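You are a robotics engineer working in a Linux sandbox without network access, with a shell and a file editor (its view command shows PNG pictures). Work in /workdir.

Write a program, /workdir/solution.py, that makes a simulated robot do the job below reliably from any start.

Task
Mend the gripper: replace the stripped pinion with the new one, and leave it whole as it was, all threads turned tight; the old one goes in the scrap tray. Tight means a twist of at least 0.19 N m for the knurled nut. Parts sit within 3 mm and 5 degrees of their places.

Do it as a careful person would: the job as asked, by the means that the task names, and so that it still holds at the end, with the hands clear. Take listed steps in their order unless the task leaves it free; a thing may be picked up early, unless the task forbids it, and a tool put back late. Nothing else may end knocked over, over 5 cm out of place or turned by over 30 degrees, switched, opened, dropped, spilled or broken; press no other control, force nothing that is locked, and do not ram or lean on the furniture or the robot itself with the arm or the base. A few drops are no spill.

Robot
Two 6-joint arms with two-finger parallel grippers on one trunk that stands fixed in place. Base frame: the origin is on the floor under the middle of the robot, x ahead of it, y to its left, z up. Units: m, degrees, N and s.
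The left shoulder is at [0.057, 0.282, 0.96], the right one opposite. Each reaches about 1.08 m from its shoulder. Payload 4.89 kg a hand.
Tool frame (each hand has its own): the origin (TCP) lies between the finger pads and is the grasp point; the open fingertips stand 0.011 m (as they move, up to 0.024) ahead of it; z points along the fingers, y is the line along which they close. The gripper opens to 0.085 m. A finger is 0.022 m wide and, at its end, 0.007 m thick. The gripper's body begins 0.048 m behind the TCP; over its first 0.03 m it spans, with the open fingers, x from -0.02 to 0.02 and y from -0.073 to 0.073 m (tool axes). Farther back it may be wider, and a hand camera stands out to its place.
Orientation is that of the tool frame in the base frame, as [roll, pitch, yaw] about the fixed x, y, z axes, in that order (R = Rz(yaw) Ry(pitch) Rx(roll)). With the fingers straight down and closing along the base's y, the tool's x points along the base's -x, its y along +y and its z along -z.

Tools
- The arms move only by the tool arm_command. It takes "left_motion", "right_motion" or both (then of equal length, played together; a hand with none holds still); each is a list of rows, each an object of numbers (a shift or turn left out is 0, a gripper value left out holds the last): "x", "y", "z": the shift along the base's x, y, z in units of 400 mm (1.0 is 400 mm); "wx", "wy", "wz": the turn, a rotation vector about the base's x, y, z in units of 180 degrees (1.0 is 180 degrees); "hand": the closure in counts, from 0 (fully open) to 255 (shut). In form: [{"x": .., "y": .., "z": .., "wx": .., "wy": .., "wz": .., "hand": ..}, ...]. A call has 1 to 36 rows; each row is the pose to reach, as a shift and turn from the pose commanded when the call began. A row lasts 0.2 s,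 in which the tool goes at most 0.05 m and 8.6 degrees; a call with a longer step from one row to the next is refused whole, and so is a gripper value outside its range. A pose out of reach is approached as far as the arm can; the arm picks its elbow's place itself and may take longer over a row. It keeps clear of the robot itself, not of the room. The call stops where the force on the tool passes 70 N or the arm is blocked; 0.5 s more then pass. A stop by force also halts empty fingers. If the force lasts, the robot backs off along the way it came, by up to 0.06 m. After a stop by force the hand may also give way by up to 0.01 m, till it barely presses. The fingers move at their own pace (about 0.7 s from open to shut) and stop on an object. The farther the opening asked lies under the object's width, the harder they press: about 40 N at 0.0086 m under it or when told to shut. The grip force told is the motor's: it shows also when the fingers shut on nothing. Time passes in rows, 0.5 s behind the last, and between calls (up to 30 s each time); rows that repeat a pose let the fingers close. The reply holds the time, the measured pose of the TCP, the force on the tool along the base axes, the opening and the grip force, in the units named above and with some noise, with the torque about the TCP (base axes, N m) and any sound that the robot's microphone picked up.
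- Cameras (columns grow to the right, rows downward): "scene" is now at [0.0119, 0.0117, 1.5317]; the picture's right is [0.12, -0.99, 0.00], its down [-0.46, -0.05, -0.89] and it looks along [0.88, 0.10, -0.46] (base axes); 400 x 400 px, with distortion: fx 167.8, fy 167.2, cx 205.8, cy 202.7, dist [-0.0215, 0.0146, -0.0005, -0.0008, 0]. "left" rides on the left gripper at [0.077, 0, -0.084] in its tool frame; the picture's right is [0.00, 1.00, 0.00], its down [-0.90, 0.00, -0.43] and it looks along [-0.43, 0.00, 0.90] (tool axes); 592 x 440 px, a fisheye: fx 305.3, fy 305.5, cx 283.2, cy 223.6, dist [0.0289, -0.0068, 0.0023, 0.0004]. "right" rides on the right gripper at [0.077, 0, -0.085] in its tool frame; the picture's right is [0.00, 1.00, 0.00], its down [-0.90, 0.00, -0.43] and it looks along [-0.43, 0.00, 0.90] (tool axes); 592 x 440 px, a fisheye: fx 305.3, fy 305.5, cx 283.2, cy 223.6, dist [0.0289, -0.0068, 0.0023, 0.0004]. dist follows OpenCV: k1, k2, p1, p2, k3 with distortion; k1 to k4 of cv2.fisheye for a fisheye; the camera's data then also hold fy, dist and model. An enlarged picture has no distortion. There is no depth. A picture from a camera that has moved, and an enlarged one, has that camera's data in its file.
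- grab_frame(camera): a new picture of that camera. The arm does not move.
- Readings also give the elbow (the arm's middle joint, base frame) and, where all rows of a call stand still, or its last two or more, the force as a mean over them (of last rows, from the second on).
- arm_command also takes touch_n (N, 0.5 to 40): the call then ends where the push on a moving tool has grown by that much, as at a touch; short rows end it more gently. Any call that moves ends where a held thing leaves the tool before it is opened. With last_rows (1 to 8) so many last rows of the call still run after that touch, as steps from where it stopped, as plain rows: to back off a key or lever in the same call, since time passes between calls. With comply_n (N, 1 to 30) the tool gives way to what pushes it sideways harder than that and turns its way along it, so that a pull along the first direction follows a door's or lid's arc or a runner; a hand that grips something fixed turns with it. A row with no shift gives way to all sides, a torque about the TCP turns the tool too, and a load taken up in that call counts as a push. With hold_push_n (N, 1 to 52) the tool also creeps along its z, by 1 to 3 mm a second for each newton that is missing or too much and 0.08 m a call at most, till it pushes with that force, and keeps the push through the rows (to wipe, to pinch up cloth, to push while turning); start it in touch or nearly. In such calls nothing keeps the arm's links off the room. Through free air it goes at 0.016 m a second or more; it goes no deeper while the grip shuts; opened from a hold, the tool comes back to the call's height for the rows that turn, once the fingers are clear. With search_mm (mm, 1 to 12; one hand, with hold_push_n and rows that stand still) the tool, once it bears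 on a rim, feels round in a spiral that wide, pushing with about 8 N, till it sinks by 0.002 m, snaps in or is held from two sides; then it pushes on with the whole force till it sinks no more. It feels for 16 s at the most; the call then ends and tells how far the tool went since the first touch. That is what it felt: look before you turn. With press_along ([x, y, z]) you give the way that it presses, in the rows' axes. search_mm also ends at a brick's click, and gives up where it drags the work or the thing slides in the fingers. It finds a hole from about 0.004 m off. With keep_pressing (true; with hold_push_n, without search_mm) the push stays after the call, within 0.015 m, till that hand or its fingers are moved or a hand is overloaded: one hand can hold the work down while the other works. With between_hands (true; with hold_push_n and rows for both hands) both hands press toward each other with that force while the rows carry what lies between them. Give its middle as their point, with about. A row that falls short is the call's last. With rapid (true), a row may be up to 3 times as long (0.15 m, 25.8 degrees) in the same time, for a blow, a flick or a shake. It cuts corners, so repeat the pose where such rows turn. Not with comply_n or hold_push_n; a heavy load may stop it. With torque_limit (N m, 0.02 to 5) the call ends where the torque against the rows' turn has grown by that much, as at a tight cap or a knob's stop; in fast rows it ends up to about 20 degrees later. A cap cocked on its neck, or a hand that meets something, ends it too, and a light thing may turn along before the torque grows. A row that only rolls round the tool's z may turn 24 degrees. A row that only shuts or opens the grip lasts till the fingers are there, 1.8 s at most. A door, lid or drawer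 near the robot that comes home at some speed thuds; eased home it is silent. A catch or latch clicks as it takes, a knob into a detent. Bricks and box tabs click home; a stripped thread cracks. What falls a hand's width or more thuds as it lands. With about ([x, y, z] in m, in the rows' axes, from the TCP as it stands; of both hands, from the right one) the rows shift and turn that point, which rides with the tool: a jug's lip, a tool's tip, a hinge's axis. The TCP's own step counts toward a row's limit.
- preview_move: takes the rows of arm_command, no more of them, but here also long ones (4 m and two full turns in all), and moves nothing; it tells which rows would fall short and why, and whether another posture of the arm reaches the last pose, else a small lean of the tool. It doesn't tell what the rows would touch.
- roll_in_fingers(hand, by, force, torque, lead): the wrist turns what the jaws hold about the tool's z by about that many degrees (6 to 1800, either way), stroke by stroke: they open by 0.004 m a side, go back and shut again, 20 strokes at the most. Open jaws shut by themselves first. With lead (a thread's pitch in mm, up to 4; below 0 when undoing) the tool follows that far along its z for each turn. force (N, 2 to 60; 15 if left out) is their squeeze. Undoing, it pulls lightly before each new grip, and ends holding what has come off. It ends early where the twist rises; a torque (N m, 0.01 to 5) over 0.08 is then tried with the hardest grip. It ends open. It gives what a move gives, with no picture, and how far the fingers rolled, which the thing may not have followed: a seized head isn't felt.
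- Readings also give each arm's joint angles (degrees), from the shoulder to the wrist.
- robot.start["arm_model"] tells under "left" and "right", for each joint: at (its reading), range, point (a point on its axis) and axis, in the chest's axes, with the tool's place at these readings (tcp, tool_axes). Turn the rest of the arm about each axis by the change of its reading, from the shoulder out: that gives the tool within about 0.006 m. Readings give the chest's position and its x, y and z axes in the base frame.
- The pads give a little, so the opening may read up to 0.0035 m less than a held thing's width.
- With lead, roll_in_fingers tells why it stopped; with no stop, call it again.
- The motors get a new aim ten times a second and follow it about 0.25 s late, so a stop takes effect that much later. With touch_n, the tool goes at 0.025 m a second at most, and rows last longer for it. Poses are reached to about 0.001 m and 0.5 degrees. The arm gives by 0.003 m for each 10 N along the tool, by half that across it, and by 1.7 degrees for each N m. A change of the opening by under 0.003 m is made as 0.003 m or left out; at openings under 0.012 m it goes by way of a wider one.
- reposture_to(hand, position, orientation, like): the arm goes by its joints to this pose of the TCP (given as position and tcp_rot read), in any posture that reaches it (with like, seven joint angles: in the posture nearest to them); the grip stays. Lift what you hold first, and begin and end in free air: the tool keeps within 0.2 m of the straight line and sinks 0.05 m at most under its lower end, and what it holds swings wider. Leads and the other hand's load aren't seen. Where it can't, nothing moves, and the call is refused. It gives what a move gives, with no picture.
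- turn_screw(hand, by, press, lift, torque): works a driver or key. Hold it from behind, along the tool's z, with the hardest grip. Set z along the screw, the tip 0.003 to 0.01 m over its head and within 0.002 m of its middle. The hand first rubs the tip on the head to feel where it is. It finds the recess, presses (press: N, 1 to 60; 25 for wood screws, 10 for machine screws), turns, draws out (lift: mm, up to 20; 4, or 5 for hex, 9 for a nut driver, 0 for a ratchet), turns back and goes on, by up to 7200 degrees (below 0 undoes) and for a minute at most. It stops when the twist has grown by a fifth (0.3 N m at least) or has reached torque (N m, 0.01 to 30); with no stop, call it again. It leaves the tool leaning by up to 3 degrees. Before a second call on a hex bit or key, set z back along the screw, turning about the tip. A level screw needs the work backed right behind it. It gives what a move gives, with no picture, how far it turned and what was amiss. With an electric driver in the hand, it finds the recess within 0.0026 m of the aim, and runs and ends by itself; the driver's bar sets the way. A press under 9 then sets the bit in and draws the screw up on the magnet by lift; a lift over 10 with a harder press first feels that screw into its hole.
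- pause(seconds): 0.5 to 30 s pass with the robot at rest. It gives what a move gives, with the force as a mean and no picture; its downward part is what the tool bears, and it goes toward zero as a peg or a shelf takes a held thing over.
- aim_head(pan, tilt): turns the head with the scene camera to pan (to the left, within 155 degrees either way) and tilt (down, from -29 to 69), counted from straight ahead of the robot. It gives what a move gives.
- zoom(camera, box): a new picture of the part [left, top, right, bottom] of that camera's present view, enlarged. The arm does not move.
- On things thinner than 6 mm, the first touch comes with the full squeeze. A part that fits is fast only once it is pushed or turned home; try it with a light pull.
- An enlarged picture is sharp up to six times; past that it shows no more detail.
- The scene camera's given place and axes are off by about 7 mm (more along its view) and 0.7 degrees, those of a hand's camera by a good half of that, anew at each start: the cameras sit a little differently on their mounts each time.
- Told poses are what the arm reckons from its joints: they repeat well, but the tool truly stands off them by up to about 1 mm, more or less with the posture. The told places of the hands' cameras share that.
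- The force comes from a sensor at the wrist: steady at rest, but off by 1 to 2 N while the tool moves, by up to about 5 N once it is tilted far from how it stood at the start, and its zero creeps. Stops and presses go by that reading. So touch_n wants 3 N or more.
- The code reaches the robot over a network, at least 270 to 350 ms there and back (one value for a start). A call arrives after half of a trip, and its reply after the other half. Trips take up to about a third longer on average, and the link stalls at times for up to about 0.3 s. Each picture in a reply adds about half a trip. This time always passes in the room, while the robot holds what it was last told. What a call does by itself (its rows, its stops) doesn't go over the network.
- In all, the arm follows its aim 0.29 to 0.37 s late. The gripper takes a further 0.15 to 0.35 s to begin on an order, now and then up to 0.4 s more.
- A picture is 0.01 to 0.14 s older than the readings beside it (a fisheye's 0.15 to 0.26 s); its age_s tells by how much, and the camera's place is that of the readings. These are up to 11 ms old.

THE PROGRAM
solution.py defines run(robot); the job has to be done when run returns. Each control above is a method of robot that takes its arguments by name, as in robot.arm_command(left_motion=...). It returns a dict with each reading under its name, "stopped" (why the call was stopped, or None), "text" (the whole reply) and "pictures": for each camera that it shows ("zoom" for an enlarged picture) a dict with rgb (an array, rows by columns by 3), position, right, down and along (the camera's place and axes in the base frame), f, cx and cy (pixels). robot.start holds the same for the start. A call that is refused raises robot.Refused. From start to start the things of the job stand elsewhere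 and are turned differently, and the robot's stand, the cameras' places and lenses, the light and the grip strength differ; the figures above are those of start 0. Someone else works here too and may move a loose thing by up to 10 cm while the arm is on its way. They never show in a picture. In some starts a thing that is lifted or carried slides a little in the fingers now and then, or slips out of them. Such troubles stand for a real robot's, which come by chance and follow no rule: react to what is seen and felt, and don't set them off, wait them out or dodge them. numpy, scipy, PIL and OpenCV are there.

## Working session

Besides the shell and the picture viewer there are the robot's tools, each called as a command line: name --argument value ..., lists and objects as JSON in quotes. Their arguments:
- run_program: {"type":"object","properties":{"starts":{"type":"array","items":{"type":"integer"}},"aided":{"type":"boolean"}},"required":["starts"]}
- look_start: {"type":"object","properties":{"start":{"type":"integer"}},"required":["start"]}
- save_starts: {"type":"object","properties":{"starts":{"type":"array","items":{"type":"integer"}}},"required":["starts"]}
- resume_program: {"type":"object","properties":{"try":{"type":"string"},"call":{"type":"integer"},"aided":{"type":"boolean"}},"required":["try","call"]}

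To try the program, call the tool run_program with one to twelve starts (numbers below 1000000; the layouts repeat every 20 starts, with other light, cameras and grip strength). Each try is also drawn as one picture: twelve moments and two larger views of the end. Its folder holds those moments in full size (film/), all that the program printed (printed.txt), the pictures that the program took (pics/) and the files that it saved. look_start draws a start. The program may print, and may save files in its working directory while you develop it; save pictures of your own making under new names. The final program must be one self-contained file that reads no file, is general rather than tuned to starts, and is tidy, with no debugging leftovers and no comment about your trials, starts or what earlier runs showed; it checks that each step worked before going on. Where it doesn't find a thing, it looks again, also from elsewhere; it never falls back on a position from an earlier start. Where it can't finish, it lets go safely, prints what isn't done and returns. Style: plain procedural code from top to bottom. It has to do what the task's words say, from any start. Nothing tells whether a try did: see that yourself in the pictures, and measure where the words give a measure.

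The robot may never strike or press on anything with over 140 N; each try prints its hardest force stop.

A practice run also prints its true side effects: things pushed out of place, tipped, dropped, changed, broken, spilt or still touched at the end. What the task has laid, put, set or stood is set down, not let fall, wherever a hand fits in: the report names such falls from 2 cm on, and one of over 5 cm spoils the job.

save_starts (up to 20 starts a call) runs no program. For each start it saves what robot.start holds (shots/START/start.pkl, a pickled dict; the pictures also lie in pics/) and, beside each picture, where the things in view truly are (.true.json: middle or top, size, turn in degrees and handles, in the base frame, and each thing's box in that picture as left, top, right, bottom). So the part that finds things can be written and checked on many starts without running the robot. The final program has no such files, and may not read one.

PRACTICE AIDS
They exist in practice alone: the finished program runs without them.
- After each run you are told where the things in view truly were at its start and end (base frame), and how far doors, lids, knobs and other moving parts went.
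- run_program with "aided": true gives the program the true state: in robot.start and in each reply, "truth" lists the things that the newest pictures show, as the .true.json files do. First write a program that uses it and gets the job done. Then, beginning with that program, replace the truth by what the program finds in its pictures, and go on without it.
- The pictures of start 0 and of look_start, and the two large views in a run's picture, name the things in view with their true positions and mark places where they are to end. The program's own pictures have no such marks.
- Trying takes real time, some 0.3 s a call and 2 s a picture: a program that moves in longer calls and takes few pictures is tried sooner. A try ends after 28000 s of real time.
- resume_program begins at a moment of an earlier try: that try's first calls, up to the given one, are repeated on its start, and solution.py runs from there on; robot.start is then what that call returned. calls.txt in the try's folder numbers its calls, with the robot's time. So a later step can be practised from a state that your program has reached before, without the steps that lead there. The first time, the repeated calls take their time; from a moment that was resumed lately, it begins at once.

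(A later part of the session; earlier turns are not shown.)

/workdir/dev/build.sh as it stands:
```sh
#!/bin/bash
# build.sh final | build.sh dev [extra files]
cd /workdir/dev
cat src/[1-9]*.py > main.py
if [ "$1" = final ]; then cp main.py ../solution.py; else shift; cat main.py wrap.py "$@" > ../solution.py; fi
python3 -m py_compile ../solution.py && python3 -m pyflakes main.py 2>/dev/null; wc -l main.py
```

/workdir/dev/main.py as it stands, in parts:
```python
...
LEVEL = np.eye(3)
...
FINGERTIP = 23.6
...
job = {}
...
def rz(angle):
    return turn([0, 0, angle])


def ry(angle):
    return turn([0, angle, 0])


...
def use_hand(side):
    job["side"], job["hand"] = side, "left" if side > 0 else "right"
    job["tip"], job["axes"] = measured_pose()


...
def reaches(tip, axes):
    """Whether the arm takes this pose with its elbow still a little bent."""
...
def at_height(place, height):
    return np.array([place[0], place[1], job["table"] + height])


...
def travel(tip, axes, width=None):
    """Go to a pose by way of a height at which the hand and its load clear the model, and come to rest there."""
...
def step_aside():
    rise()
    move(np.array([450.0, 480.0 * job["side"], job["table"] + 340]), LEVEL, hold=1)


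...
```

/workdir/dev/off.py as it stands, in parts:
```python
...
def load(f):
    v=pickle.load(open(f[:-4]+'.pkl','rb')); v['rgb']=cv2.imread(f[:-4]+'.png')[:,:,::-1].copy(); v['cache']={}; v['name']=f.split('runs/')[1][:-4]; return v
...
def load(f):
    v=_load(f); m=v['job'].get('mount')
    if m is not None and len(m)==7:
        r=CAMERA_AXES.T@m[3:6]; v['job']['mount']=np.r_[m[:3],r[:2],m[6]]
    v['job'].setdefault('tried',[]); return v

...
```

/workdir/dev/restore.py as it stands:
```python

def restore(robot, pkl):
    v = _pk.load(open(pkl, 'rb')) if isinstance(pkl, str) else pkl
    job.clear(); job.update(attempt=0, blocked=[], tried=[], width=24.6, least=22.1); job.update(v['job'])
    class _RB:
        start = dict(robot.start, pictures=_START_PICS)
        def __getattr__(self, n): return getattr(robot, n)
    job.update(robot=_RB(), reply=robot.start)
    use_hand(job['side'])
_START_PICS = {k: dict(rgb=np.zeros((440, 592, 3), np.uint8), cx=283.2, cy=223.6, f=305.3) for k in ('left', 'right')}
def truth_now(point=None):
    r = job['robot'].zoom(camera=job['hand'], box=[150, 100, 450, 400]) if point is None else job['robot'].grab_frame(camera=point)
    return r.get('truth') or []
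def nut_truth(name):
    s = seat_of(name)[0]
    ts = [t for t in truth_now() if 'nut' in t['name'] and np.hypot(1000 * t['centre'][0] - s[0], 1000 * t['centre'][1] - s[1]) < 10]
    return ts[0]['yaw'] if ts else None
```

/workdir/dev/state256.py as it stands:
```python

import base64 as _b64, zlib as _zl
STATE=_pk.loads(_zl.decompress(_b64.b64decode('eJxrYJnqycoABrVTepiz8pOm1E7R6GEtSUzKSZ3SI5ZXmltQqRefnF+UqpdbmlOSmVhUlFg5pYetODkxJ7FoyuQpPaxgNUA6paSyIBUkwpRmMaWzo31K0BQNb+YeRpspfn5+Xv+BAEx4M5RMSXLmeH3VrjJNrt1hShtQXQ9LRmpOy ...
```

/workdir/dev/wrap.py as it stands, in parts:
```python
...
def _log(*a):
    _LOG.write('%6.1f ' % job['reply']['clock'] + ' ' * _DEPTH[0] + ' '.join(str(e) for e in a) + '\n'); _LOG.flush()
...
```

resume_program --try "040_start256" --call 117 --aided true

```text
start 256: the program ran to its end; ended at 517 s after 102 calls; force stops 0; side effects: grip bridge is still touched; picture: runs/042_start256/film.png
truly, at the start (base frame, m): rack jaw middle [0.734, 0.01, 0.817], turned -90.0 degrees; rack jaw middle [0.72, -0.01, 0.817], turned 90.0 degrees; new pinion middle [0.661, -0.158, 0.754], turned -74.0 degrees; shaft bracket middle [0.727, 0.0, 0.823], turned -90.0 degrees; knurled nut middle [0.686, 0.0, 0.83], turned -90.0 degrees; knurled nut middle [0.768, 0.0, 0.83], turned -90.0 degrees; stripped pinion middle [0.727, -0.001, 0.795], turned 0.0 degrees; grip scrap top [0.727, 0.19, 0.744], turned -90.0 degrees; planet gear middle [0.677, -0.317, 0.755], turned -90.0 degrees; planet gear middle [0.757, -0.317, 0.755], turned -90.0 degrees; ring gear board middle [0.757, -0.415, 0.744], turned -90.0 degrees; ring gear middle [0.785, -0.462, 0.755], turned -90.0 degrees; hand knob middle [0.67, -0.515,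 0.758], turned 0.0 degrees; planet gear middle [0.837, -0.317, 0.755], turned -90.0 degrees; spares tray middle [0.661, -0.158, 0.749], turned -74.0 degrees; scrap tray middle [0.727, 0.19, 0.749], turned -90.0 degrees
truly, at the end (base frame, m): rack jaw middle [0.734, 0.011, 0.817], turned -90.0 degrees; rack jaw middle [0.72, -0.012, 0.817], turned 91.0 degrees; new pinion middle [0.661, -0.158, 0.754], turned -74.0 degrees; brass collar middle [0.727, 0.0, 0.811], turned -86.0 degrees; shaft bracket middle [0.658, 0.05, 0.911], turned -89.0 degrees; knurled nut middle [0.629, -0.045, 0.747], turned 80.0 degrees; knurled nut middle [0.625, 0.01, 0.747], turned 91.0 degrees; stripped pinion middle [0.727, -0.002, 0.795], turned 4.0 degrees; grip scrap top [0.727, 0.19, 0.744], turned -90.0 degrees; gripper body middle [0.727, 0.0, 0.785], turned -90.0 degrees; scrap tray middle [0.727, 0.19, 0.749], turned -90.0 degrees; spares tray middle [0.661, -0.158, 0.749], turned -74.0 degrees; leaflet middle [0.942, 0.015, 0.873], turned -100.0 degrees; range sensor middle [0.742, 0.33, 0.763], turned -90.0 degrees; rover wheel middle [0.832, 0.327, 0.756], turned -90.0 degrees; motor driver middle [0.672, 0.375, 0.758], turned -90.0 degrees
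Trying again: the arm fell short of its aim.
Trying again: the arm fell short of its aim.
Trying again: the arm fell short of its aim.
Trying again: the arm fell short of its aim.
Trying again: there is no free place for the bracket.
Trying again: there is no free place for the bracket.
Trying again: there is no free place for the bracket.
Traceback (most recent call last):
  File "solution.py", line 1515, in run
    bring('bracket', park)
    ~~~~~^^^^^^^^^^^^^^^^^
  File "solution.py", line 1450, in inner
    try: r = fn(*a, **k)
             ~~^^^^^^^^^
  File "solution.py", line 1361, in bring
    raise Mishap(f"the {name} couldn't be brought to its place")
<run_path>.Mishap: the bracket couldn't be brought to its place
```

```bash
cd /workdir/runs/042_start256; awk '$1>404' log.txt | grep -v "^ *[0-9.]* *\(LOOK\|< floor\|> examine\|< examine\|> search\|< search\|< patches\|< locate\|> view_model\|< usable\)" | grep -v "  T \(rack\|knur\|strip\|new\|brass\|grip\)" | cut -c1-250 | uniq -f1 | sed 's/(v[0-9]*_examine,v[0-9]*_examine,//' | sed -n 12,60p
```

```text
 445.0    . rise 4 [600.7, 101.0, 874.4] e [0.6, -0.0, -0.4] R(-90.0,0.4) j6 -124 F [0.7, 0.4, -0.8] Tz -0.01 w 32.0 g 41.9  
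 445.0    > park(bracket)
 448.6     . travel 13 [666.2, 50.5, 914.7] e [-0.2, 0.3, -0.1] R(0.5,0.3) j6 -27 F [0.4, 0.0, -1.2] Tz -0.02 w 32.0 g 41.9  
 448.6        T shaft bracket [659, 50, 918] yaw -89.0 tilt 150
 448.6     < free_spots(v022_park,table,[650.85,100.05,739.8],72,..6) = []
 448.6     < free_spots(v022_park,table,[650.85,100.05,739.8],62,..6) = []
 448.6     < free_spots(v022_park,table,[650.85,100.05,739.8],52,..6) = [[618.03,279.72,739.8],[618.01,281.72,739.8]]
 448.6     > set_down([618.03,279.72,739.8],R(150.6,75.0))
 451.5      . move 7 [666.6, 50.5, 914.8] e [0.2, 0.3, 0.0] R(150.6,0.2) j6 123 F [0.1, 0.3, -0.9] Tz -0.01 w 32.0 g 41.9  
 454.3      . travel 11 [654.7, 232.6, 880.6] e [1.8, -27.4, 5.8] R(150.5,65.6) j6 104 F [-1.3, -2.2, 3.0] Tz 0.4 w 32.0 g 41.5  
 454.3     ! set_down the arm fell short of its aim
 454.3    ! park the arm fell short of its aim
 454.3   ! stand_up the arm fell short of its aim
 454.3  ! find the arm fell short of its aim
 454.3  > recover()
 455.6   . lift 2 [654.7, 232.2, 887.7] e [-0.0, -0.4, -0.8] R(150.5,65.5) j6 104 F [-1.1, -2.1, 2.8] Tz 0.34 w 32.0 g 41.5  
 458.3   . rise 9 [654.4, 232.7, 888.5] e [-0.3, 0.1, -0.1] R(150.5,0.4) j6 112 F [0.1, 0.2, -0.9] Tz 0.0 w 32.0 g 41.4  
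 458.3   > park(bracket)
 460.7    . move 7 [655.1, 232.2, 888.0] e [0.4, -0.4, -0.6] R(1.1,0.4) j6 -38 F [0.3, -0.3, -1.0] Tz 0.0 w 32.0 g 41.9  
 462.8    . travel 6 [666.8, 49.5, 914.7] e [0.4, -0.7, -0.1] R(1.0,0.4) j6 -27 F [0.3, 0.6, -0.6] Tz -0.01 w 32.0 g 42.1  
 462.8       T shaft bracket [659, 49, 918] yaw -89.0 tilt 151
 462.8    < free_spots(v023_park,table,[650.85,100.05,739.8],72,..6) = []
 462.8    < free_spots(v023_park,table,[650.85,100.05,739.8],62,..6) = []
 462.8    < free_spots(v023_park,table,[650.85,100.05,739.8],52,..6) = [[618.03,279.72,739.8],[618.01,281.72,739.8]]
 462.8    > set_down([618.03,279.72,739.8],R(150.6,75.0))
 465.9     . move 7 [666.4, 49.8, 914.3] e [0.1, -0.4, -0.5] R(150.8,0.2) j6 123 F [0.5, 0.0, -0.7] Tz 0.01 w 32.0 g 42.3  
 468.7     . travel 11 [654.9, 233.8, 879.5] e [2.0, -26.2, 4.7] R(150.9,65.3) j6 105 F [-0.7, -1.8, 3.3] Tz 0.31 w 32.0 g 41.9  
 468.7    ! set_down the arm fell short of its aim
 468.7   ! park the arm fell short of its aim
 468.7  ! recover the arm fell short of its aim
 468.7  > recover()
 470.0   . lift 2 [654.6, 234.1, 886.9] e [-0.3, 0.2, -0.6] R(150.9,65.3) j6 105 F [-1.4, -1.9, 2.9] Tz 0.33 w 32.0 g 41.8  
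 472.8   . rise 9 [654.8, 233.9, 887.9] e [-0.1, 0.1, 0.4] R(150.9,0.1) j6 112 F [0.2, -0.1, -0.5] Tz 0.01 w 32.0 g 42.1  
 472.8   > park(bracket)
 475.2    . move 7 [654.3, 233.8, 886.7] e [-0.6, -0.0, -0.8] R(0.7,0.3) j6 -38 F [0.3, -0.2, -1.1] Tz 0.0 w 32.0 g 41.7  
 477.4    . travel 6 [665.3, 50.0, 914.2] e [-1.1, -0.2, -0.6] R(0.7,0.3) j6 -27 F [0.4, 0.4, -1.0] Tz 0.0 w 32.0 g 41.8  
 477.4       T shaft bracket [658, 50, 914] yaw -89.0 tilt 150
 477.4    < free_spots(v024_park,table,[650.85,100.05,739.8],72,..6) = []
 477.4    < free_spots(v024_park,table,[650.85,100.05,739.8],62,..6) = []
 477.4    < free_spots(v024_park,table,[650.85,100.05,739.8],52,..6) = arr(26, 3)
 477.4    > set_down([617.37,147.71,739.8],R(150.6,75.0))
 480.2     . move 7 [665.6, 49.9, 914.1] e [-0.7, -0.3, -0.7] R(150.3,0.3) j6 122 F [0.1, 0.1, -0.7] Tz 0.01 w 32.0 g 42.1  
 483.1     . travel 11 [653.3, 120.8, 878.0] e [1.0, -7.2, 3.2] R(150.7,68.2) j6 116 F [-0.9, -2.7, 3.6] Tz 0.42 w 32.0 g 41.7  
 487.6     . set_down 9 [653.2, 120.3, 790.4] e [0.9, -7.7, 3.7] R(150.6,68.1) j6 116 F [-1.1, -2.3, 3.7] Tz 0.39 w 32.0 g 41.5  
 487.6    ! set_down the arm fell short of its aim
 487.6   ! park the arm fell short of its aim
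 487.6  ! recover the arm fell short of its aim
 487.6  > recover()
 489.1   . rise 3 [653.2, 120.4, 874.4] e [-0.0, 0.1, -0.4] R(150.6,68.1) j6 116 F [-1.1, -1.9, 2.6] Tz 0.32 w 32.0 g 42.0  
```

```bash
cd /workdir/dev; python3 - <<'E'
import pickle,glob
s=pickle.load(open(sorted(glob.glob('/workdir/shots/*/start.pkl'))[0],'rb'))
for side in ('left','right'):
    m=s['arm_model'][side]
    print(side,[ (j.get('range')) for j in m['joints']] if 'joints' in m else m)
E
cat > x10.py <<'E'
def run(robot):
    restore(robot, STATE)
    try:
        for side in (-1, 1):
            use_hand(side)
            if side == 1:
                use_hand(-1); step_aside(); use_hand(1)
            for px, py in ((610, 100), (610, -100), (780, 100), (780, -150)):
                p = np.array([px, py * -side, 792.0])
                travel(at_height(p, 175), LEVEL)
                out = []
                for h in (60, 90, 120, 150, -60, -90, -120, -150):
                    h = h * -side
                    hand = rz(h) @ ry(68)
                    spin = Rotation.from_matrix(hand @ rz(h).T).as_rotvec(degrees=True)
                    rows = []
                    for axes, tip in ((rz(h / 2), job['tip']), (rz(h), job['tip']), (rz(h) @ ry(34), at_height(p, 135)), (hand, at_height(p, 135)), (hand, p)):
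                        sp = Rotation.from_matrix(axes @ job['axes'].T).as_rotvec(degrees=True)
                        sh = tip - job['tip'] + FINGERTIP * (axes[:, 2] - job['axes'][:, 2])
                        rows.append(dict(zip(("x", "y", "z", "wx", "wy", "wz"), np.r_[sh / 400, sp / 180].tolist())))
                    r = robot.preview_move(**{job['hand'] + '_motion': rows})
                    _log(side, p, h, reaches(p, hand), r['text'][:330].replace('\n', ' | '))
    except Exception:
        _log(_tb.format_exc()); print(_tb.format_exc()[-900:])
E
./build.sh dev restore.py state256.py x10.py
```

```text
left {'at': [1.11, 1.67, 0.0, 98.2, 99.87, 90.0, 1.13], 'range': [[-170.0, 170.0], [-95.0, 112.0], [0.0, 0.0], [2.0, 164.0], [-66.0, 273.0], [-170.0, 170.0], [-175.0, 175.0]], 'point': [[0.06, 0.42, 0.0], [0.0573, 0.282, 0.0], [0.0573, 0.282, 0.0], [0.0723, 0.4128, 0.4248], [0.4584, 0.4053, 0.3576], [0.4559, 0.2783, 0.3576], [0.5559, 0.2763, 0.2576]], 'axis': [[0.0, 0.0, -1.0], [0.0194, 0.9998, 0.0], [0.0, 0.0, 0.0], [0.0194, 0.9998, 0.0], [-0.0194, -0.9998, 0.0], [0.9998, -0.0194, -0.0001], [0.0001, 0.0, 1.0]], 'slides': [False, False, False, False, False, False, False], 'tcp': [0.5559, 0.2763, 0.1156], 'tool_axes': [[-1.0, -0.0003, 0.0001], [-0.0003, 1.0, 0.0], [-0.0001, 0.0, -1.0]]}
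right {'at': [13.06, 6.41, 0.0, 103.1, 109.54, 90.1, 13.02], 'range': [[-170.0, 170.0], [-95.0, 112.0], [0.0, 0.0], [2.0, 164.0], [-66.0, 273.0], [-170.0, 170.0], [-175.0, 175.0]], 'point': [[0.06, -0.42, 0.0], [0.0288, -0.2856, 0.0], [0.0288, -0.2856, 0.0], [0.1046, -0.4025, 0.4223], [0.4646, -0.319, 0.2914], [0.4359, -0.1953, 0.2914], [0.5334, -0.1728, 0.1915]], 'axis': [[0.0, 0.0, 1.0], [-0.2259, 0.9742, 0.0], [0.0, 0.0, 0.0], [-0.2259, 0.9742, 0.0], [0.2259, -0.9742, 0.0], [-0.9742, -0.2259, -0.0006], [0.0009, -0.0015, -1.0]], 'slides': [False, False, False, False, False, False, False], 'tcp': [0.5335, -0.1731, 0.0494], 'tool_axes': [[-1.0, -0.0006, -0.0009], [-0.0006, 1.0, -0.0015], [0.0009, -0.0015, -1.0]]}
1423 main.py
```

resume_program --try "040_start256" --call 117

```text
start 256: the program ran to its end; ended at 327 s after 73 calls; force stops 0; side effects: none; picture: runs/043_start256/film.png
truly, at the start (base frame, m): rack jaw middle [0.734, 0.01, 0.817], turned -90.0 degrees; rack jaw middle [0.72, -0.01, 0.817], turned 90.0 degrees; new pinion middle [0.661, -0.158, 0.754], turned -74.0 degrees; shaft bracket middle [0.727, 0.0, 0.823], turned -90.0 degrees; knurled nut middle [0.686, 0.0, 0.83], turned -90.0 degrees; knurled nut middle [0.768, 0.0, 0.83], turned -90.0 degrees; stripped pinion middle [0.727, -0.001, 0.795], turned 0.0 degrees; grip scrap top [0.727, 0.19, 0.744], turned -90.0 degrees; planet gear middle [0.677, -0.317, 0.755], turned -90.0 degrees; planet gear middle [0.757, -0.317, 0.755], turned -90.0 degrees; ring gear board middle [0.757, -0.415, 0.744], turned -90.0 degrees; ring gear middle [0.785, -0.462, 0.755], turned -90.0 degrees; hand knob middle [0.67, -0.515, 0.758], turned 0.0 degrees; planet gear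 middle [0.837, -0.317, 0.755], turned -90.0 degrees; spares tray middle [0.661, -0.158, 0.749], turned -74.0 degrees; scrap tray middle [0.727, 0.19, 0.749], turned -90.0 degrees
truly, at the end (base frame, m): rack jaw middle [0.734, 0.012, 0.817], turned -90.0 degrees; rack jaw middle [0.72, -0.011, 0.817], turned 90.0 degrees; new pinion middle [0.661, -0.158, 0.754], turned -74.0 degrees; brass collar middle [0.727, 0.0, 0.811], turned -87.0 degrees; shaft bracket middle [0.727, 0.028, 0.802], turned 89.0 degrees; knurled nut middle [0.629, -0.045, 0.747], turned 80.0 degrees; knurled nut middle [0.625, 0.01, 0.747], turned 91.0 degrees; stripped pinion middle [0.727, -0.001, 0.795], turned 3.0 degrees; grip scrap top [0.727, 0.19, 0.744], turned -90.0 degrees; scrap tray middle [0.727, 0.19, 0.749], turned -90.0 degrees; leaflet middle [0.942, 0.015, 0.873], turned -100.0 degrees; gripper body middle [0.727, 0.0, 0.785], turned -90.0 degrees; range sensor middle [0.742, 0.33, 0.763], turned -90.0 degrees; rover wheel middle [0.832, 0.327, 0.756], turned -90.0 degrees; motor driver middle [0.672, 0.375, 0.758], turned -90.0 degrees; beacon middle [0.757, 0.42, 0.762], turned -90.0 degrees
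```

```bash
cd /workdir/runs/043_start256; grep -v " \. " log.txt | cut -c8-260 | sed 's/  */ /g' | head -34
```

```text
-1 [610. 100. 792.] 60 False right hand would fall short: row 3, 4, 5 (row 3: joint 3 at its end (1 is at the shoulder); short by 0.003 m and 2.0 degrees; no clear posture reaches the last pose from here)
-1 [610. 100. 792.] 90 False right hand would fall short: row 4, 5 (row 4: joint 3 at its end (1 is at the shoulder); short by 0.01 m and 26.0 degrees; no clear posture reaches the last pose from here; it does with the tool turned by [21.0, -8.0, 20.0] 
-1 [610. 100. 792.] 120 True every row is in reach
-1 [610. 100. 792.] 150 True right hand would fall short: row 5 (row 5: the arm would meet the robot's body; short by 0.082 m and 2.0 degrees; no clear posture reaches the last pose from here; it does with the tool turned by [5.0, -3.0, 14.0] degrees ab
-1 [610. 100. 792.] -60 True every row is in reach
-1 [610. 100. 792.] -90 True every row is in reach
-1 [610. 100. 792.] -120 True every row is in reach
-1 [610. 100. 792.] -150 True right hand would fall short: row 2, 3, 4, 5 (row 2: joint 6 at its end (1 is at the shoulder); short by 0.001 m and 8.0 degrees; another posture of the arm reaches the last pose)
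-1 [ 610. -100. 792.] 60 True every row is in reach
-1 [ 610. -100. 792.] 90 True every row is in reach
-1 [ 610. -100. 792.] 120 True every row is in reach
-1 [ 610. -100. 792.] 150 True every row is in reach
-1 [ 610. -100. 792.] -60 True every row is in reach
-1 [ 610. -100. 792.] -90 True every row is in reach
-1 [ 610. -100. 792.] -120 True every row is in reach
-1 [ 610. -100. 792.] -150 True every row is in reach
-1 [780. 100. 792.] 60 False right hand would fall short: row 3, 4, 5 (row 3: joint 3 at its end (1 is at the shoulder); short by 0.042 m and 32.0 degrees; no clear posture reaches the last pose from here)
-1 [780. 100. 792.] 90 False right hand would fall short: row 3, 4, 5 (row 3: joint 3 at its end (1 is at the shoulder); short by 0.04 m and 33.0 degrees; no clear posture reaches the last pose from here)
-1 [780. 100. 792.] 120 False right hand would fall short: row 4, 5 (row 4: joint 3 at its end (1 is at the shoulder); short by 0.013 m and 36.0 degrees; no clear posture reaches the last pose from here; it does with the tool turned by [6.0, -10.0, 28.0
-1 [780. 100. 792.] 150 True every row is in reach
-1 [780. 100. 792.] -60 True every row is in reach
-1 [780. 100. 792.] -90 True every row is in reach
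-1 [780. 100. 792.] -120 True every row is in reach
-1 [780. 100. 792.] -150 True right hand would fall short: row 3, 4, 5 (row 3: joint 6 at its end (1 is at the shoulder); short by 0.004 m and 3.0 degrees; another posture of the arm reaches the last pose)
-1 [ 780. -150. 792.] 60 False right hand would fall short: row 4, 5 (row 4: joint 3 at its end (1 is at the shoulder); short by 0.013 m and 33.0 degrees; no clear posture reaches the last pose from here)
-1 [ 780. -150. 792.] 90 True every row is in reach
-1 [ 780. -150. 792.] 120 True right hand would fall short: row 5 (row 5: the arm would meet the robot's body; short by 0.084 m and 2.0 degrees; no clear posture reaches the last pose from here; it does with the tool turned by [3.0, -5.0, 14.0] degrees
-1 [ 780. -150. 792.] 150 True every row is in reach
-1 [ 780. -150. 792.] -60 True every row is in reach
-1 [ 780. -150. 792.] -90 True every row is in reach
-1 [ 780. -150. 792.] -120 True every row is in reach
-1 [ 780. -150. 792.] -150 True every row is in reach
1 [ 610. -100. 792.] -60 False left hand would fall short: row 3, 4, 5 (row 3: joint 3 at its end (1 is at the shoulder); short by 0.003 m and 2.0 degrees; no clear posture reaches the last pose from here)
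1 [ 610. -100. 792.] -90 False left hand would fall short: row 4, 5 (row 4: joint 3 at its end (1 is at the shoulder); short by 0.01 m and 26.0 degrees; no clear posture reaches the last pose from here; it does with the tool turned by [-21.0, -8.0, -20
```

```bash
cd /workdir/dev; ls; wc -l src/*.py; cat build.sh
```

```text
base.py
build.sh
ctx.sh
deep.py
e1.py
e2.py
e3.py
e4.py
e5.py
e6.py
e7.py
e8.py
e9.py
ed.py
final_v1.py
g4.py
g5.py
g6.py
geo1.py
geo2.py
geo3.py
hs.sh
main.py
margins.py
mesh.sh
mkstate.py
mont.py
mounts.pkl
mounts2.pkl
moves.py
off.py
parts
restore.py
rs.sh
show.sh
sim
src
src_v1
src_v2
src_v3
src_v4
state1.py
state110.py
state110b.py
state110n.py
state219.py
state234.py
state256.py
state42.py
sum.sh
t1.py
t10.py
t11.py
t12.py
t13.py
t14.py
t15.py
t16.py
t17.py
t18.py
t19.py
t2.py
t20.py
t21.py
t22.py
t23.py
t24.py
t3.py
t4.py
t5.py
t6.py
t7.py
t8.py
t9.py
tr0.py
tr1.py
tz.py
vis0.py
wrap.py
x1.py
x10.py
x2.py
x3.py
x4.py
x5.py
x6.py
x7.py
x8.py
x9.py
   89 src/1_head.py
   56 src/2_shapes.py
  195 src/3_vision.py
  142 src/4_motion.py
  192 src/5_seeing.py
  483 src/6_handling.py
  112 src/7_nuts.py
  154 src/8_job.py
 1423 total
#!/bin/bash
# build.sh final | build.sh dev [extra files]
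cd /workdir/dev
cat src/[1-9]*.py > main.py
if [ "$1" = final ]; then cp main.py ../solution.py; else shift; cat main.py wrap.py "$@" > ../solution.py; fi
python3 -m py_compile ../solution.py && python3 -m pyflakes main.py 2>/dev/null; wc -l main.py
```

```bash
cd /workdir/dev; cat src/1_*.py src/2_*.py src/3_*.py
```

```text
"""Mend the model gripper: take it apart, swap the stripped pinion for the spare and build it up again.

Lengths are in mm and angles in degrees. A pose is a place and a matrix whose columns are its axes.
The hand's pose is that of the point between its fingertips, with z pointing back along the fingers.
A part's pose is that of the middle of its underside.
"""
from itertools import product

import cv2
import numpy as np
from scipy.ndimage import gaussian_filter, maximum_filter
from scipy.spatial.transform import Rotation

UP = np.array([0.0, 0.0, 1.0])
LEVEL = np.eye(3)
FLIP = np.diag([-1.0, 1.0, -1.0])
HEADINGS = np.array(sorted(range(-180, 180, 15), key=abs))
FINGERTIP = 23.6
CAMERA_PLACE = np.array([-77.0, 0.0, 108.1])
CAMERA_AXES = np.array([[0.0, 1.0, 0.0], [0.9026, 0.0, 0.4305], [0.4305, 0.0, -0.9026]])
TABLE = 740.0   # the table's usual height; it is measured by touch
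CLEAR = 135.0   # fingertips this far above the table pass over the model, with any part in them
REACH = 1020.0  # how far from the shoulder a leaning hand can work
STROKE = 336.0  # one sweep of the wrist
ARC = 12.0      # how far a deep grip on a nut can turn either way between the flanges
PROBE = 5.5     # how far a part is lowered to try whether it goes on
TIGHT = 0.19    # N m
SURE = 0.2      # a part that scores this much has been recognised; half of it will do for want of a better find

job = {}


class Mishap(Exception):
    """A step went wrong in a way that another attempt may put right."""


# ---------------------------------------------------------------- geometry

def turn(vector):
    return Rotation.from_rotvec(vector, degrees=True).as_matrix()


def rz(angle):
    return turn([0, 0, angle])


def ry(angle):
    return turn([0, angle, 0])


def yaw_of(axes):
    return np.degrees(np.arctan2(axes[1, 0] - axes[0, 1], axes[0, 0] + axes[1, 1]))


def tilt_of(axes):
    return np.degrees(np.arccos(np.clip(axes[2, 2], -1, 1)))


def wrap(angle, period=360):
    return (angle + period / 2) % period - period / 2


def grid(xs, ys, z=0.0):
    x, y = np.meshgrid(xs, ys, indexing="ij")
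    return np.stack([x, y, np.full(x.shape, float(z))], axis=-1)


def ring(radius, z, x=0.0, wall=False, count=40):
    """Edge samples of a level circle. A sample is a point, the edge's direction and the way it faces."""
    angles = np.linspace(0, 2 * np.pi, count, endpoint=False)
    out = np.c_[np.cos(angles), np.sin(angles), 0 * angles]
    return np.stack([radius * out + [x, 0, z], np.cross(UP, out), out if wall else 0 * out + UP], axis=1)


def line(start, end, count, facing=UP):
    way = np.subtract(end, start)
    share = (np.arange(count)[:, None] + 0.5) / count
    return np.stack([start + share * way, 0 * share + way / np.linalg.norm(way), 0 * share + facing], axis=1)


def put(edges, place, axes=LEVEL):
    moved = edges @ axes.T
    moved[:, 0] += place
    return moved


def around(pieces, times):
    return np.concatenate([put(piece, 0, rz(360 * k / times)) for k in range(times) for piece in pieces])


# ---------------------------------------------------------------- the model gripper's parts

NUT = np.concatenate([ring(12.25, 14), ring(12.16, 5.75, wall=True), ring(3.3, 13.8, count=16)])
COLLAR = np.concatenate([ring(7.47, 9.85), ring(7.47, 0, wall=True), ring(4.0, 10.2, count=20)])
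TEETH = around([line((12.2, s * 1.75, 9.8), (15.2, s * 1.2, 9.2), 3, (0.9, 0, 0.45)) for s in (-1, 1)]
               + [line((13, s * 1.72, 0.6), (15.4, s * 0.7, 0.6), 2, (1, 0, -0.2)) for s in (-1, 1)], 14)
PINION = np.concatenate([ring(8.95, 20.85), ring(4.0, 21, count=20), ring(9, 10, wall=True), TEETH])
FLANGE_EDGE = line((-24.5, 13.55, 13.1), (24.5, 13.55, 13.1), 16)
PLATE = around([ring(3.8, 6, count=7), line((-24.5, 16, 13.1), (24.5, 16, 13.1), 16), FLANGE_EDGE,
                line((27, 16, 6), (52, 16, 6), 8), line((27, -16, 6), (52, -16, 6), 8),
                line((51.9, -16, 0.7), (51.9, 16, 0.7), 12, (1, 0, 0)),
                line((-52, 16, 0.7), (52, 16, 0.7), 30, (0, 1, 0))], 2)
BRACKET = np.concatenate([PLATE, around([ring(3.8, 6, 41, count=16), line((51.9, -16, 6), (51.9, 16, 6), 12)], 2)])
WHOLE = np.concatenate([put(PLATE, 77 * UP), around([put(NUT, (41, 0, 83))], 2)])
BLOCK = around([line((55.05, -62, 16.5), (55.05, 62, 16.5), 24), line((-52, 65.3, 16.5), (52, 65.3, 16.5), 20),
                line((30.3, -58, 51.3), (30.3, 58, 51.3), 16), line((-28, 61.8, 51.3), (28, 61.8, 51.3), 10),
                line((24.4, -26, 54.9), (24.4, 34, 54.9), 20), ring(2.95, 82, count=7)], 2)
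POSTS = around([ring(7.04, 77.1, 41)], 2)

# Boxes that the block fills, each as its lowest and its highest corner; the other half is the same, turned round.
HALF_BLOCK = np.array([[(0, -65, 0), (55, 65, 17)], [(0, -62, 42), (30, 62, 52)], [(30, -12, 0), (52, 12, 24)],
                       [(34, -7, 0), (48, 7, 77)], [(38, -3, 77), (44, 3, 92)], [(-10, 39, 52), (8, 50, 112)]], float)
BLOCK_BOXES = np.concatenate([HALF_BLOCK, np.sort(HALF_BLOCK * [-1, -1, 1], axis=1)])

# seat: the part's place on the block. peg: the height at which it comes free. grip: the fingertips' height on it.
PARTS = {
    "near nut": dict(shape=NUT, seat=(-41, 0, 83), peg=91.5, size=(25, 25, 14), width=24.6, grip=5.5, colour="black"),
    "far nut": dict(shape=NUT, seat=(41, 0, 83), peg=91.5, size=(25, 25, 14), width=24.6, grip=5.5, colour="black"),
    "bracket": dict(shape=BRACKET, seat=(0, 0, 77), peg=91.5, size=(104, 32, 13), width=31.8, grip=2.5, colour="gold"),
    "collar": dict(shape=COLLAR, seat=(0, 0, 65.8), peg=83, size=(15, 15, 10), width=14.4, grip=2.5, colour="gold"),
    "old pinion": dict(shape=PINION, seat=(0, 0, 44.7), peg=83, size=(31, 31, 21), width=17.3, grip=13, colour="brown"),
    "new pinion": dict(shape=PINION, seat=(0, 0, 44.7), peg=83, size=(31, 31, 21), width=17.3, grip=13, colour="ivory"),
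}
# The round parts as stacks of drums, each with radius, bottom and top, and their bores' radii.
DRUMS = {"nut": ([(12.25, 5.75, 14), (7.2, 0, 5.75)], 3.3), "collar": ([(7.47, 0, 10)], 4),
         "pinion": ([(11.5, 0, 10), (9, 10, 21)], 3.5)}
GEAR = around([line((12, s * 1.75, z), (15.4, s * 0.7, z), 1) for s in (-1, 1) for z in (0.4, 9.6)]
              + [line((15.8, s * 0.5, 1), (15.8, s * 0.5, 9), 2) for s in (-1, 1)], 14)
PARKING = {"near nut": (-94, -45), "far nut": (-94, 5), "collar": (-94, 52), "bracket": (-75, 100),
           "old pinion": (-94, -45), "new pinion": (-94, -45)}
TOOTH = 360 / 14
RACK_TOP = 55
JAW_GAP = 80
THREAD_START = 89

# Tones relative to the table's, as middle and spread of log red/green, log blue/green and log brightness.
COLOURS = {
    "table": ((0, 0, -0.15), (0.11, 0.13, 0.55)),
    "black": ((0.1, -0.03, -1.25), (0.2, 0.2, 0.45)),
    "gold": ((0.4, -1.15, -0.5), (0.25, 0.45, 0.8)),
    "brown": ((0.4, -0.55, -0.7), (0.18, 0.22, 0.7)),
    "ivory": ((0.11, -0.14, 0.05), (0.08, 0.09, 0.8)),
    "red": ((1.15, -0.2, -0.6), (0.45, 0.3, 0.8)),
    "green": ((-0.55, -0.55, -0.7), (0.35, 0.3, 0.9)),
}

# ---------------------------------------------------------------- pictures

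def mounted(view, mount):
    """The view as seen by a hand camera that is shifted, tilted and scaled by mount from its drawing."""
    return dict(view, eye=view["tip"] + view["hand"] @ (CAMERA_PLACE + mount[:3]),
                axes=CAMERA_AXES @ turn([*mount[3:5], 0]) @ view["hand"].T, f=view["told f"] * (1 + mount[5] / 100))


def pixels(view, points):
    local = (points - view["eye"]) @ view["axes"].T
    return local[..., :2] / np.maximum(local[..., 2:], 1) * view["f"] + view["centre"]


def on_plane(view, pixel, point, normal=UP):
    way = np.append((pixel - view["centre"]) / view["f"], 1) @ view["axes"]
    return view["eye"] + way * ((point - view["eye"]) @ normal) / (way @ normal)


def sample(image, spots):
    return cv2.remap(image, spots.astype(np.float32), None, cv2.INTER_LINEAR)


def blurred(view):
    if "blurred" not in view["cache"]:
        view["cache"]["blurred"] = cv2.GaussianBlur(view["rgb"].astype(np.float32), (0, 0), 1.4)
    return view["cache"]["blurred"]


def grain(view, sigma):
    """Directions of the picture's edges as doubled-angle vectors, of length near 1 on any clear edge."""
    if sigma not in view["cache"]:
        image = blurred(view)
        gx, gy = cv2.Sobel(image, -1, 1, 0, scale=0.125), cv2.Sobel(image, -1, 0, 1, scale=0.125)
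        field = np.dstack([(gx * gx - gy * gy).sum(2), 2 * (gx * gy).sum(2)])
        power = (gx * gx + gy * gy).sum(2)
        noise = 4 * np.median(power) + 0.5 + image.mean(2) / 30
        field /= (np.sqrt(power * cv2.dilate(power, np.ones((5, 5)))) + noise)[..., None]
        view["cache"][sigma] = cv2.GaussianBlur(field, (0, 0), sigma)
    return view["cache"][sigma]


def behind_hand(view, points):
    """Which points the fingers, or the part that they hold, hide from the hand's camera."""
    eye, local = (view["eye"] - view["tip"]) @ view["hand"], (points - view["tip"]) @ view["hand"]
    z = local[:, 2]
    x, y, _ = (eye + (local - eye) * eye[2] / (eye[2] - np.minimum(z, 0))[:, None]).T
    gap = np.abs(y) - view["width"] / 2
    fingers = (z < 0) & (x > -12) & (gap > -0.5) & (gap < 14 + np.clip(x, 0, 30))
    return fingers | (z < -20) & (x > -view["load"][0]) & (np.abs(y) < view["load"][1])


def trace(view, edges):
    """Where edge samples fall in a picture: pixels, normals, which of them can be seen, and pixels per mm."""
    spots, ahead = pixels(view, np.array([edges[:, 0], edges[:, 0] + 0.1 * edges[:, 1]]))
    normals = (ahead - spots) @ [[0, 1], [-1, 0]]
    normals /= np.linalg.norm(normals, axis=1, keepdims=True) + 1e-9
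    sight = view["eye"] - edges[:, 0]
    distance = np.linalg.norm(sight, axis=1)
    inside = ((spots > 4) & (spots < np.array(view["rgb"].shape[1::-1]) - 5)).all(1)
    seen = inside & ((edges[:, 2] * sight).sum(1) > 0.15 * distance) & ~behind_hand(view, edges[:, 0])
    return spots, normals, seen, view["f"] / np.median(distance)


def agreement(view, edges, shifts, blur):
    """How well the picture's edges run along a shape's, for each of some shifts in pixels."""
    spots, normals, seen, scale = trace(view, edges)
    if seen.sum() < 8:
        return np.zeros(len(shifts))
    field = sample(grain(view, max(round(blur * scale), 1)), shifts[:, None] + spots[seen])
    x, y = normals[seen].T
    return field.reshape(len(shifts), -1) @ np.c_[x * x - y * y, 2 * x * y].ravel().astype(np.float32) / seen.sum()


def slide(view, edges, radius):
    """Slide a shape's outline over the picture; returns the best score and the shift in pixels."""
    step = np.clip(radius / 16, 0.3, 1.2)
    steps = np.arange(-radius, radius + step / 2, step) * trace(view, edges)[3]
    shifts = grid(steps, steps)[..., :2].reshape(-1, 2)
    scores = agreement(view, edges, shifts, 0.6 * step)
    return scores.max(), shifts[scores.argmax()]


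def match(view, edges, reach):
    """The picture's edge across each sample (pixel, normal in mm per pixel, weight) and the share that agree."""
    spots, normals, seen, scale = trace(view, edges)
    span = max(int(reach * scale), 3)
    steps = np.arange(-span - 2, span + 3)
    colours = sample(blurred(view), spots[:, None] + steps[:, None] * normals[:, None])
    before, after = colours[:, :-2], colours[:, 2:]
    strength = np.linalg.norm(after - before, axis=2) / np.sqrt((after + before).mean(2) / 50 + 0.4)
    a, b, c = strength[:, :-2], strength[:, 1:-1], strength[:, 2:]
    merit = ((b >= a) & (b >= c)) * np.minimum(b, 8) * (1 - 0.7 * np.abs(steps[2:-2]) / span)
    best = np.arange(len(spots)), merit.argmax(1)
    offsets = (steps[2:-2] + np.clip(0.5 * (a - c) / np.minimum(a - 2 * b + c, -1e-6), -1, 1))[best]
    weights = seen * (merit[best] > 0) * np.clip((b[best] - 0.7) / 2, 0, 1)
    agree = ((weights > 0.2) & (np.abs(offsets) < max(0.25 * scale, 1.2))).sum() / max(seen.sum(), 20)
    return spots + offsets[:, None] * normals, normals / scale, weights, agree


def misses(pairs, found):
    return np.concatenate([((pixels(view, edges[:, 0]) - spots) * normals).sum(1)
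                           for (view, edges), (spots, normals, _, _) in zip(pairs, found)])


def fit(scene, start, spread):
    """Fit the unknowns of scene(unknowns) -> [(view, edges)]; returns them and the share of edges that agree."""
    unknowns, spread = np.array(start, float), np.array(spread, float)
    for reach in (1.2, 0.8, 0.5, 0.5):
        found = [match(view, edges, reach) for view, edges in scene(unknowns)]
        weights = np.concatenate([entry[2] for entry in found]) ** 2
        errors = misses(scene(unknowns), found)
        slopes = np.array([misses(scene(unknowns + 0.01 * nudge), found) - errors for nudge in np.diag(spread)]) * 100
        step = np.zeros(len(spread))
        for _ in range(8):
            weighted = slopes * weights / ((reach / 4) ** 2 + (errors + step @ slopes) ** 2)
            gradient = weighted @ errors + (unknowns - start) / spread
            step = -np.linalg.solve(weighted @ slopes.T + np.eye(len(spread)), gradient)
        unknowns = unknowns + step * spread
    return unknowns, np.mean([match(view, edges, 0.5)[3] for view, edges in scene(unknowns)])


def spot(view, shape, poses, radius):
    """The best of several guessed poses, each slid in its own level by up to radius; returns score, place and axes."""
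    results = []
    for place, axes in poses:
        edges = put(shape, place, axes)
        score, shift = slide(view, edges, radius)
        middle = edges[:, 0].mean(0)
        results.append((score, place + on_plane(view, pixels(view, middle) + shift, middle, axes[:, 2]) - middle, axes))
    return max(results, key=lambda result: result[0])


def locate(view, shape, poses, radius, sink=0.0001, tilt=0.0001):
    """Spot a shape and fit its pose, with some freedom along its z and round its y; returns place, axes and quality."""
    _, place, axes = spot(view, shape, poses, radius)

    def pose(x):
        return place + axes @ x[:3], axes @ ry(x[3]) @ rz(x[4])

    unknowns, quality = fit(lambda x: [(view, put(shape, *pose(x)))], np.zeros(5), [1, 1, sink, tilt, 1])
    return (*pose(unknowns), quality)


def outline(name, view, middle, axes):
    """The edges of a part in any attitude, as far as the part itself doesn't hide them from the view."""
    place = middle - PARTS[name]["size"][2] / 2 * axes[:, 2]
    if name == "bracket":
        return put(BRACKET[::2], place, axes)
    drums, bore = DRUMS[name.split()[-1]]
    sight = (view["eye"] - middle) @ axes / np.linalg.norm(view["eye"] - middle)
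    side = np.cross(UP, sight) / np.hypot(*sight[:2])
    edges = [ring(bore, z, count=12) for z in (0, PARTS[name]["size"][2])] + [GEAR] * ("pinion" in name)
    for radius, bottom, top in drums:
        edges += [ring(radius, z, count=int(2.5 * radius)) for z in (bottom, top)]
        edges += [line(out * side + bottom * UP, out * side + top * UP, 5) for out in (-radius, radius)]
    edges = np.concatenate(edges)
    x, y, z = (edges[:, None, 0] + np.arange(1, 25, 1.5)[:, None] * sight).T
    hidden = sum((np.hypot(x, y) < radius - 0.1) & (z > bottom + 0.4) & (z < top - 0.4)
                 for radius, bottom, top in drums)
    edges[:, 2] = np.outer(~hidden.any(0), sight)
    return put(edges, place, axes)


def best_poses(views, name, poses, floor, step, count):
    """Shift each guessed pose of a part through space to suit all views; returns score, middle and axes, best first."""
    steps = step * np.arange(-count, count + 1)
    offsets = np.concatenate([grid(steps, steps, 2 * z).reshape(-1, 3) for z in steps])
    results = []
    for middle, axes in poses:
        scores = np.zeros(len(offsets))
        for view in views:
            edges = outline(name, view, middle, axes)
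            scores += agreement(view, edges, pixels(view, middle + offsets) - pixels(view, middle), 0.6 * step)
        scores[edges[:, 0, 2].min() + offsets[:, 2] < floor - 1.5 - step] = -1
        results.append((scores.max() / len(views), middle + offsets[scores.argmax()], axes))
    return sorted(results, key=lambda result: -result[0])


def any_pose(views, name, near, floor):
    """The pose of a part that lies in any attitude near a point and above a floor; returns score, middle and axes."""
    if name == "bracket":
        attitudes = [rz(yaw) @ ry(pitch) @ turn([bank, 0, 0])
                     for yaw in range(-90, 90, 5) for pitch in range(-45, 46, 15) for bank in range(-40, 41, 20)]
    else:
        attitudes = [rz(yaw) @ ry(tilt) @ rz(spin) for tilt in range(0, 91 if name == "collar" else 181, 15)
                     for yaw in np.arange(0, 360, 15 / max(np.sin(np.radians(tilt)), 0.01))
                     for spin in (np.arange(0, TOOTH, 9) if "pinion" in name else [0])]
    results = best_poses(views, name, [(near, axes) for axes in attitudes], floor, 2.8 if name == "bracket" else 1.4, 6)
    for keep, size, step in ((30, 5, 0.9), (12, 3, 0.6), (6, 1.5, 0.4)):
        nudges = [turn(size * way) for way in (0 * UP, *LEVEL, *-LEVEL)]
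        results = [best_poses(views, name, [(middle, axes @ nudge) for nudge in nudges], floor, step, 2)[0]
                   for _, middle, axes in results[:keep]]
        results.sort(key=lambda result: -result[0])
    return results[0]
```

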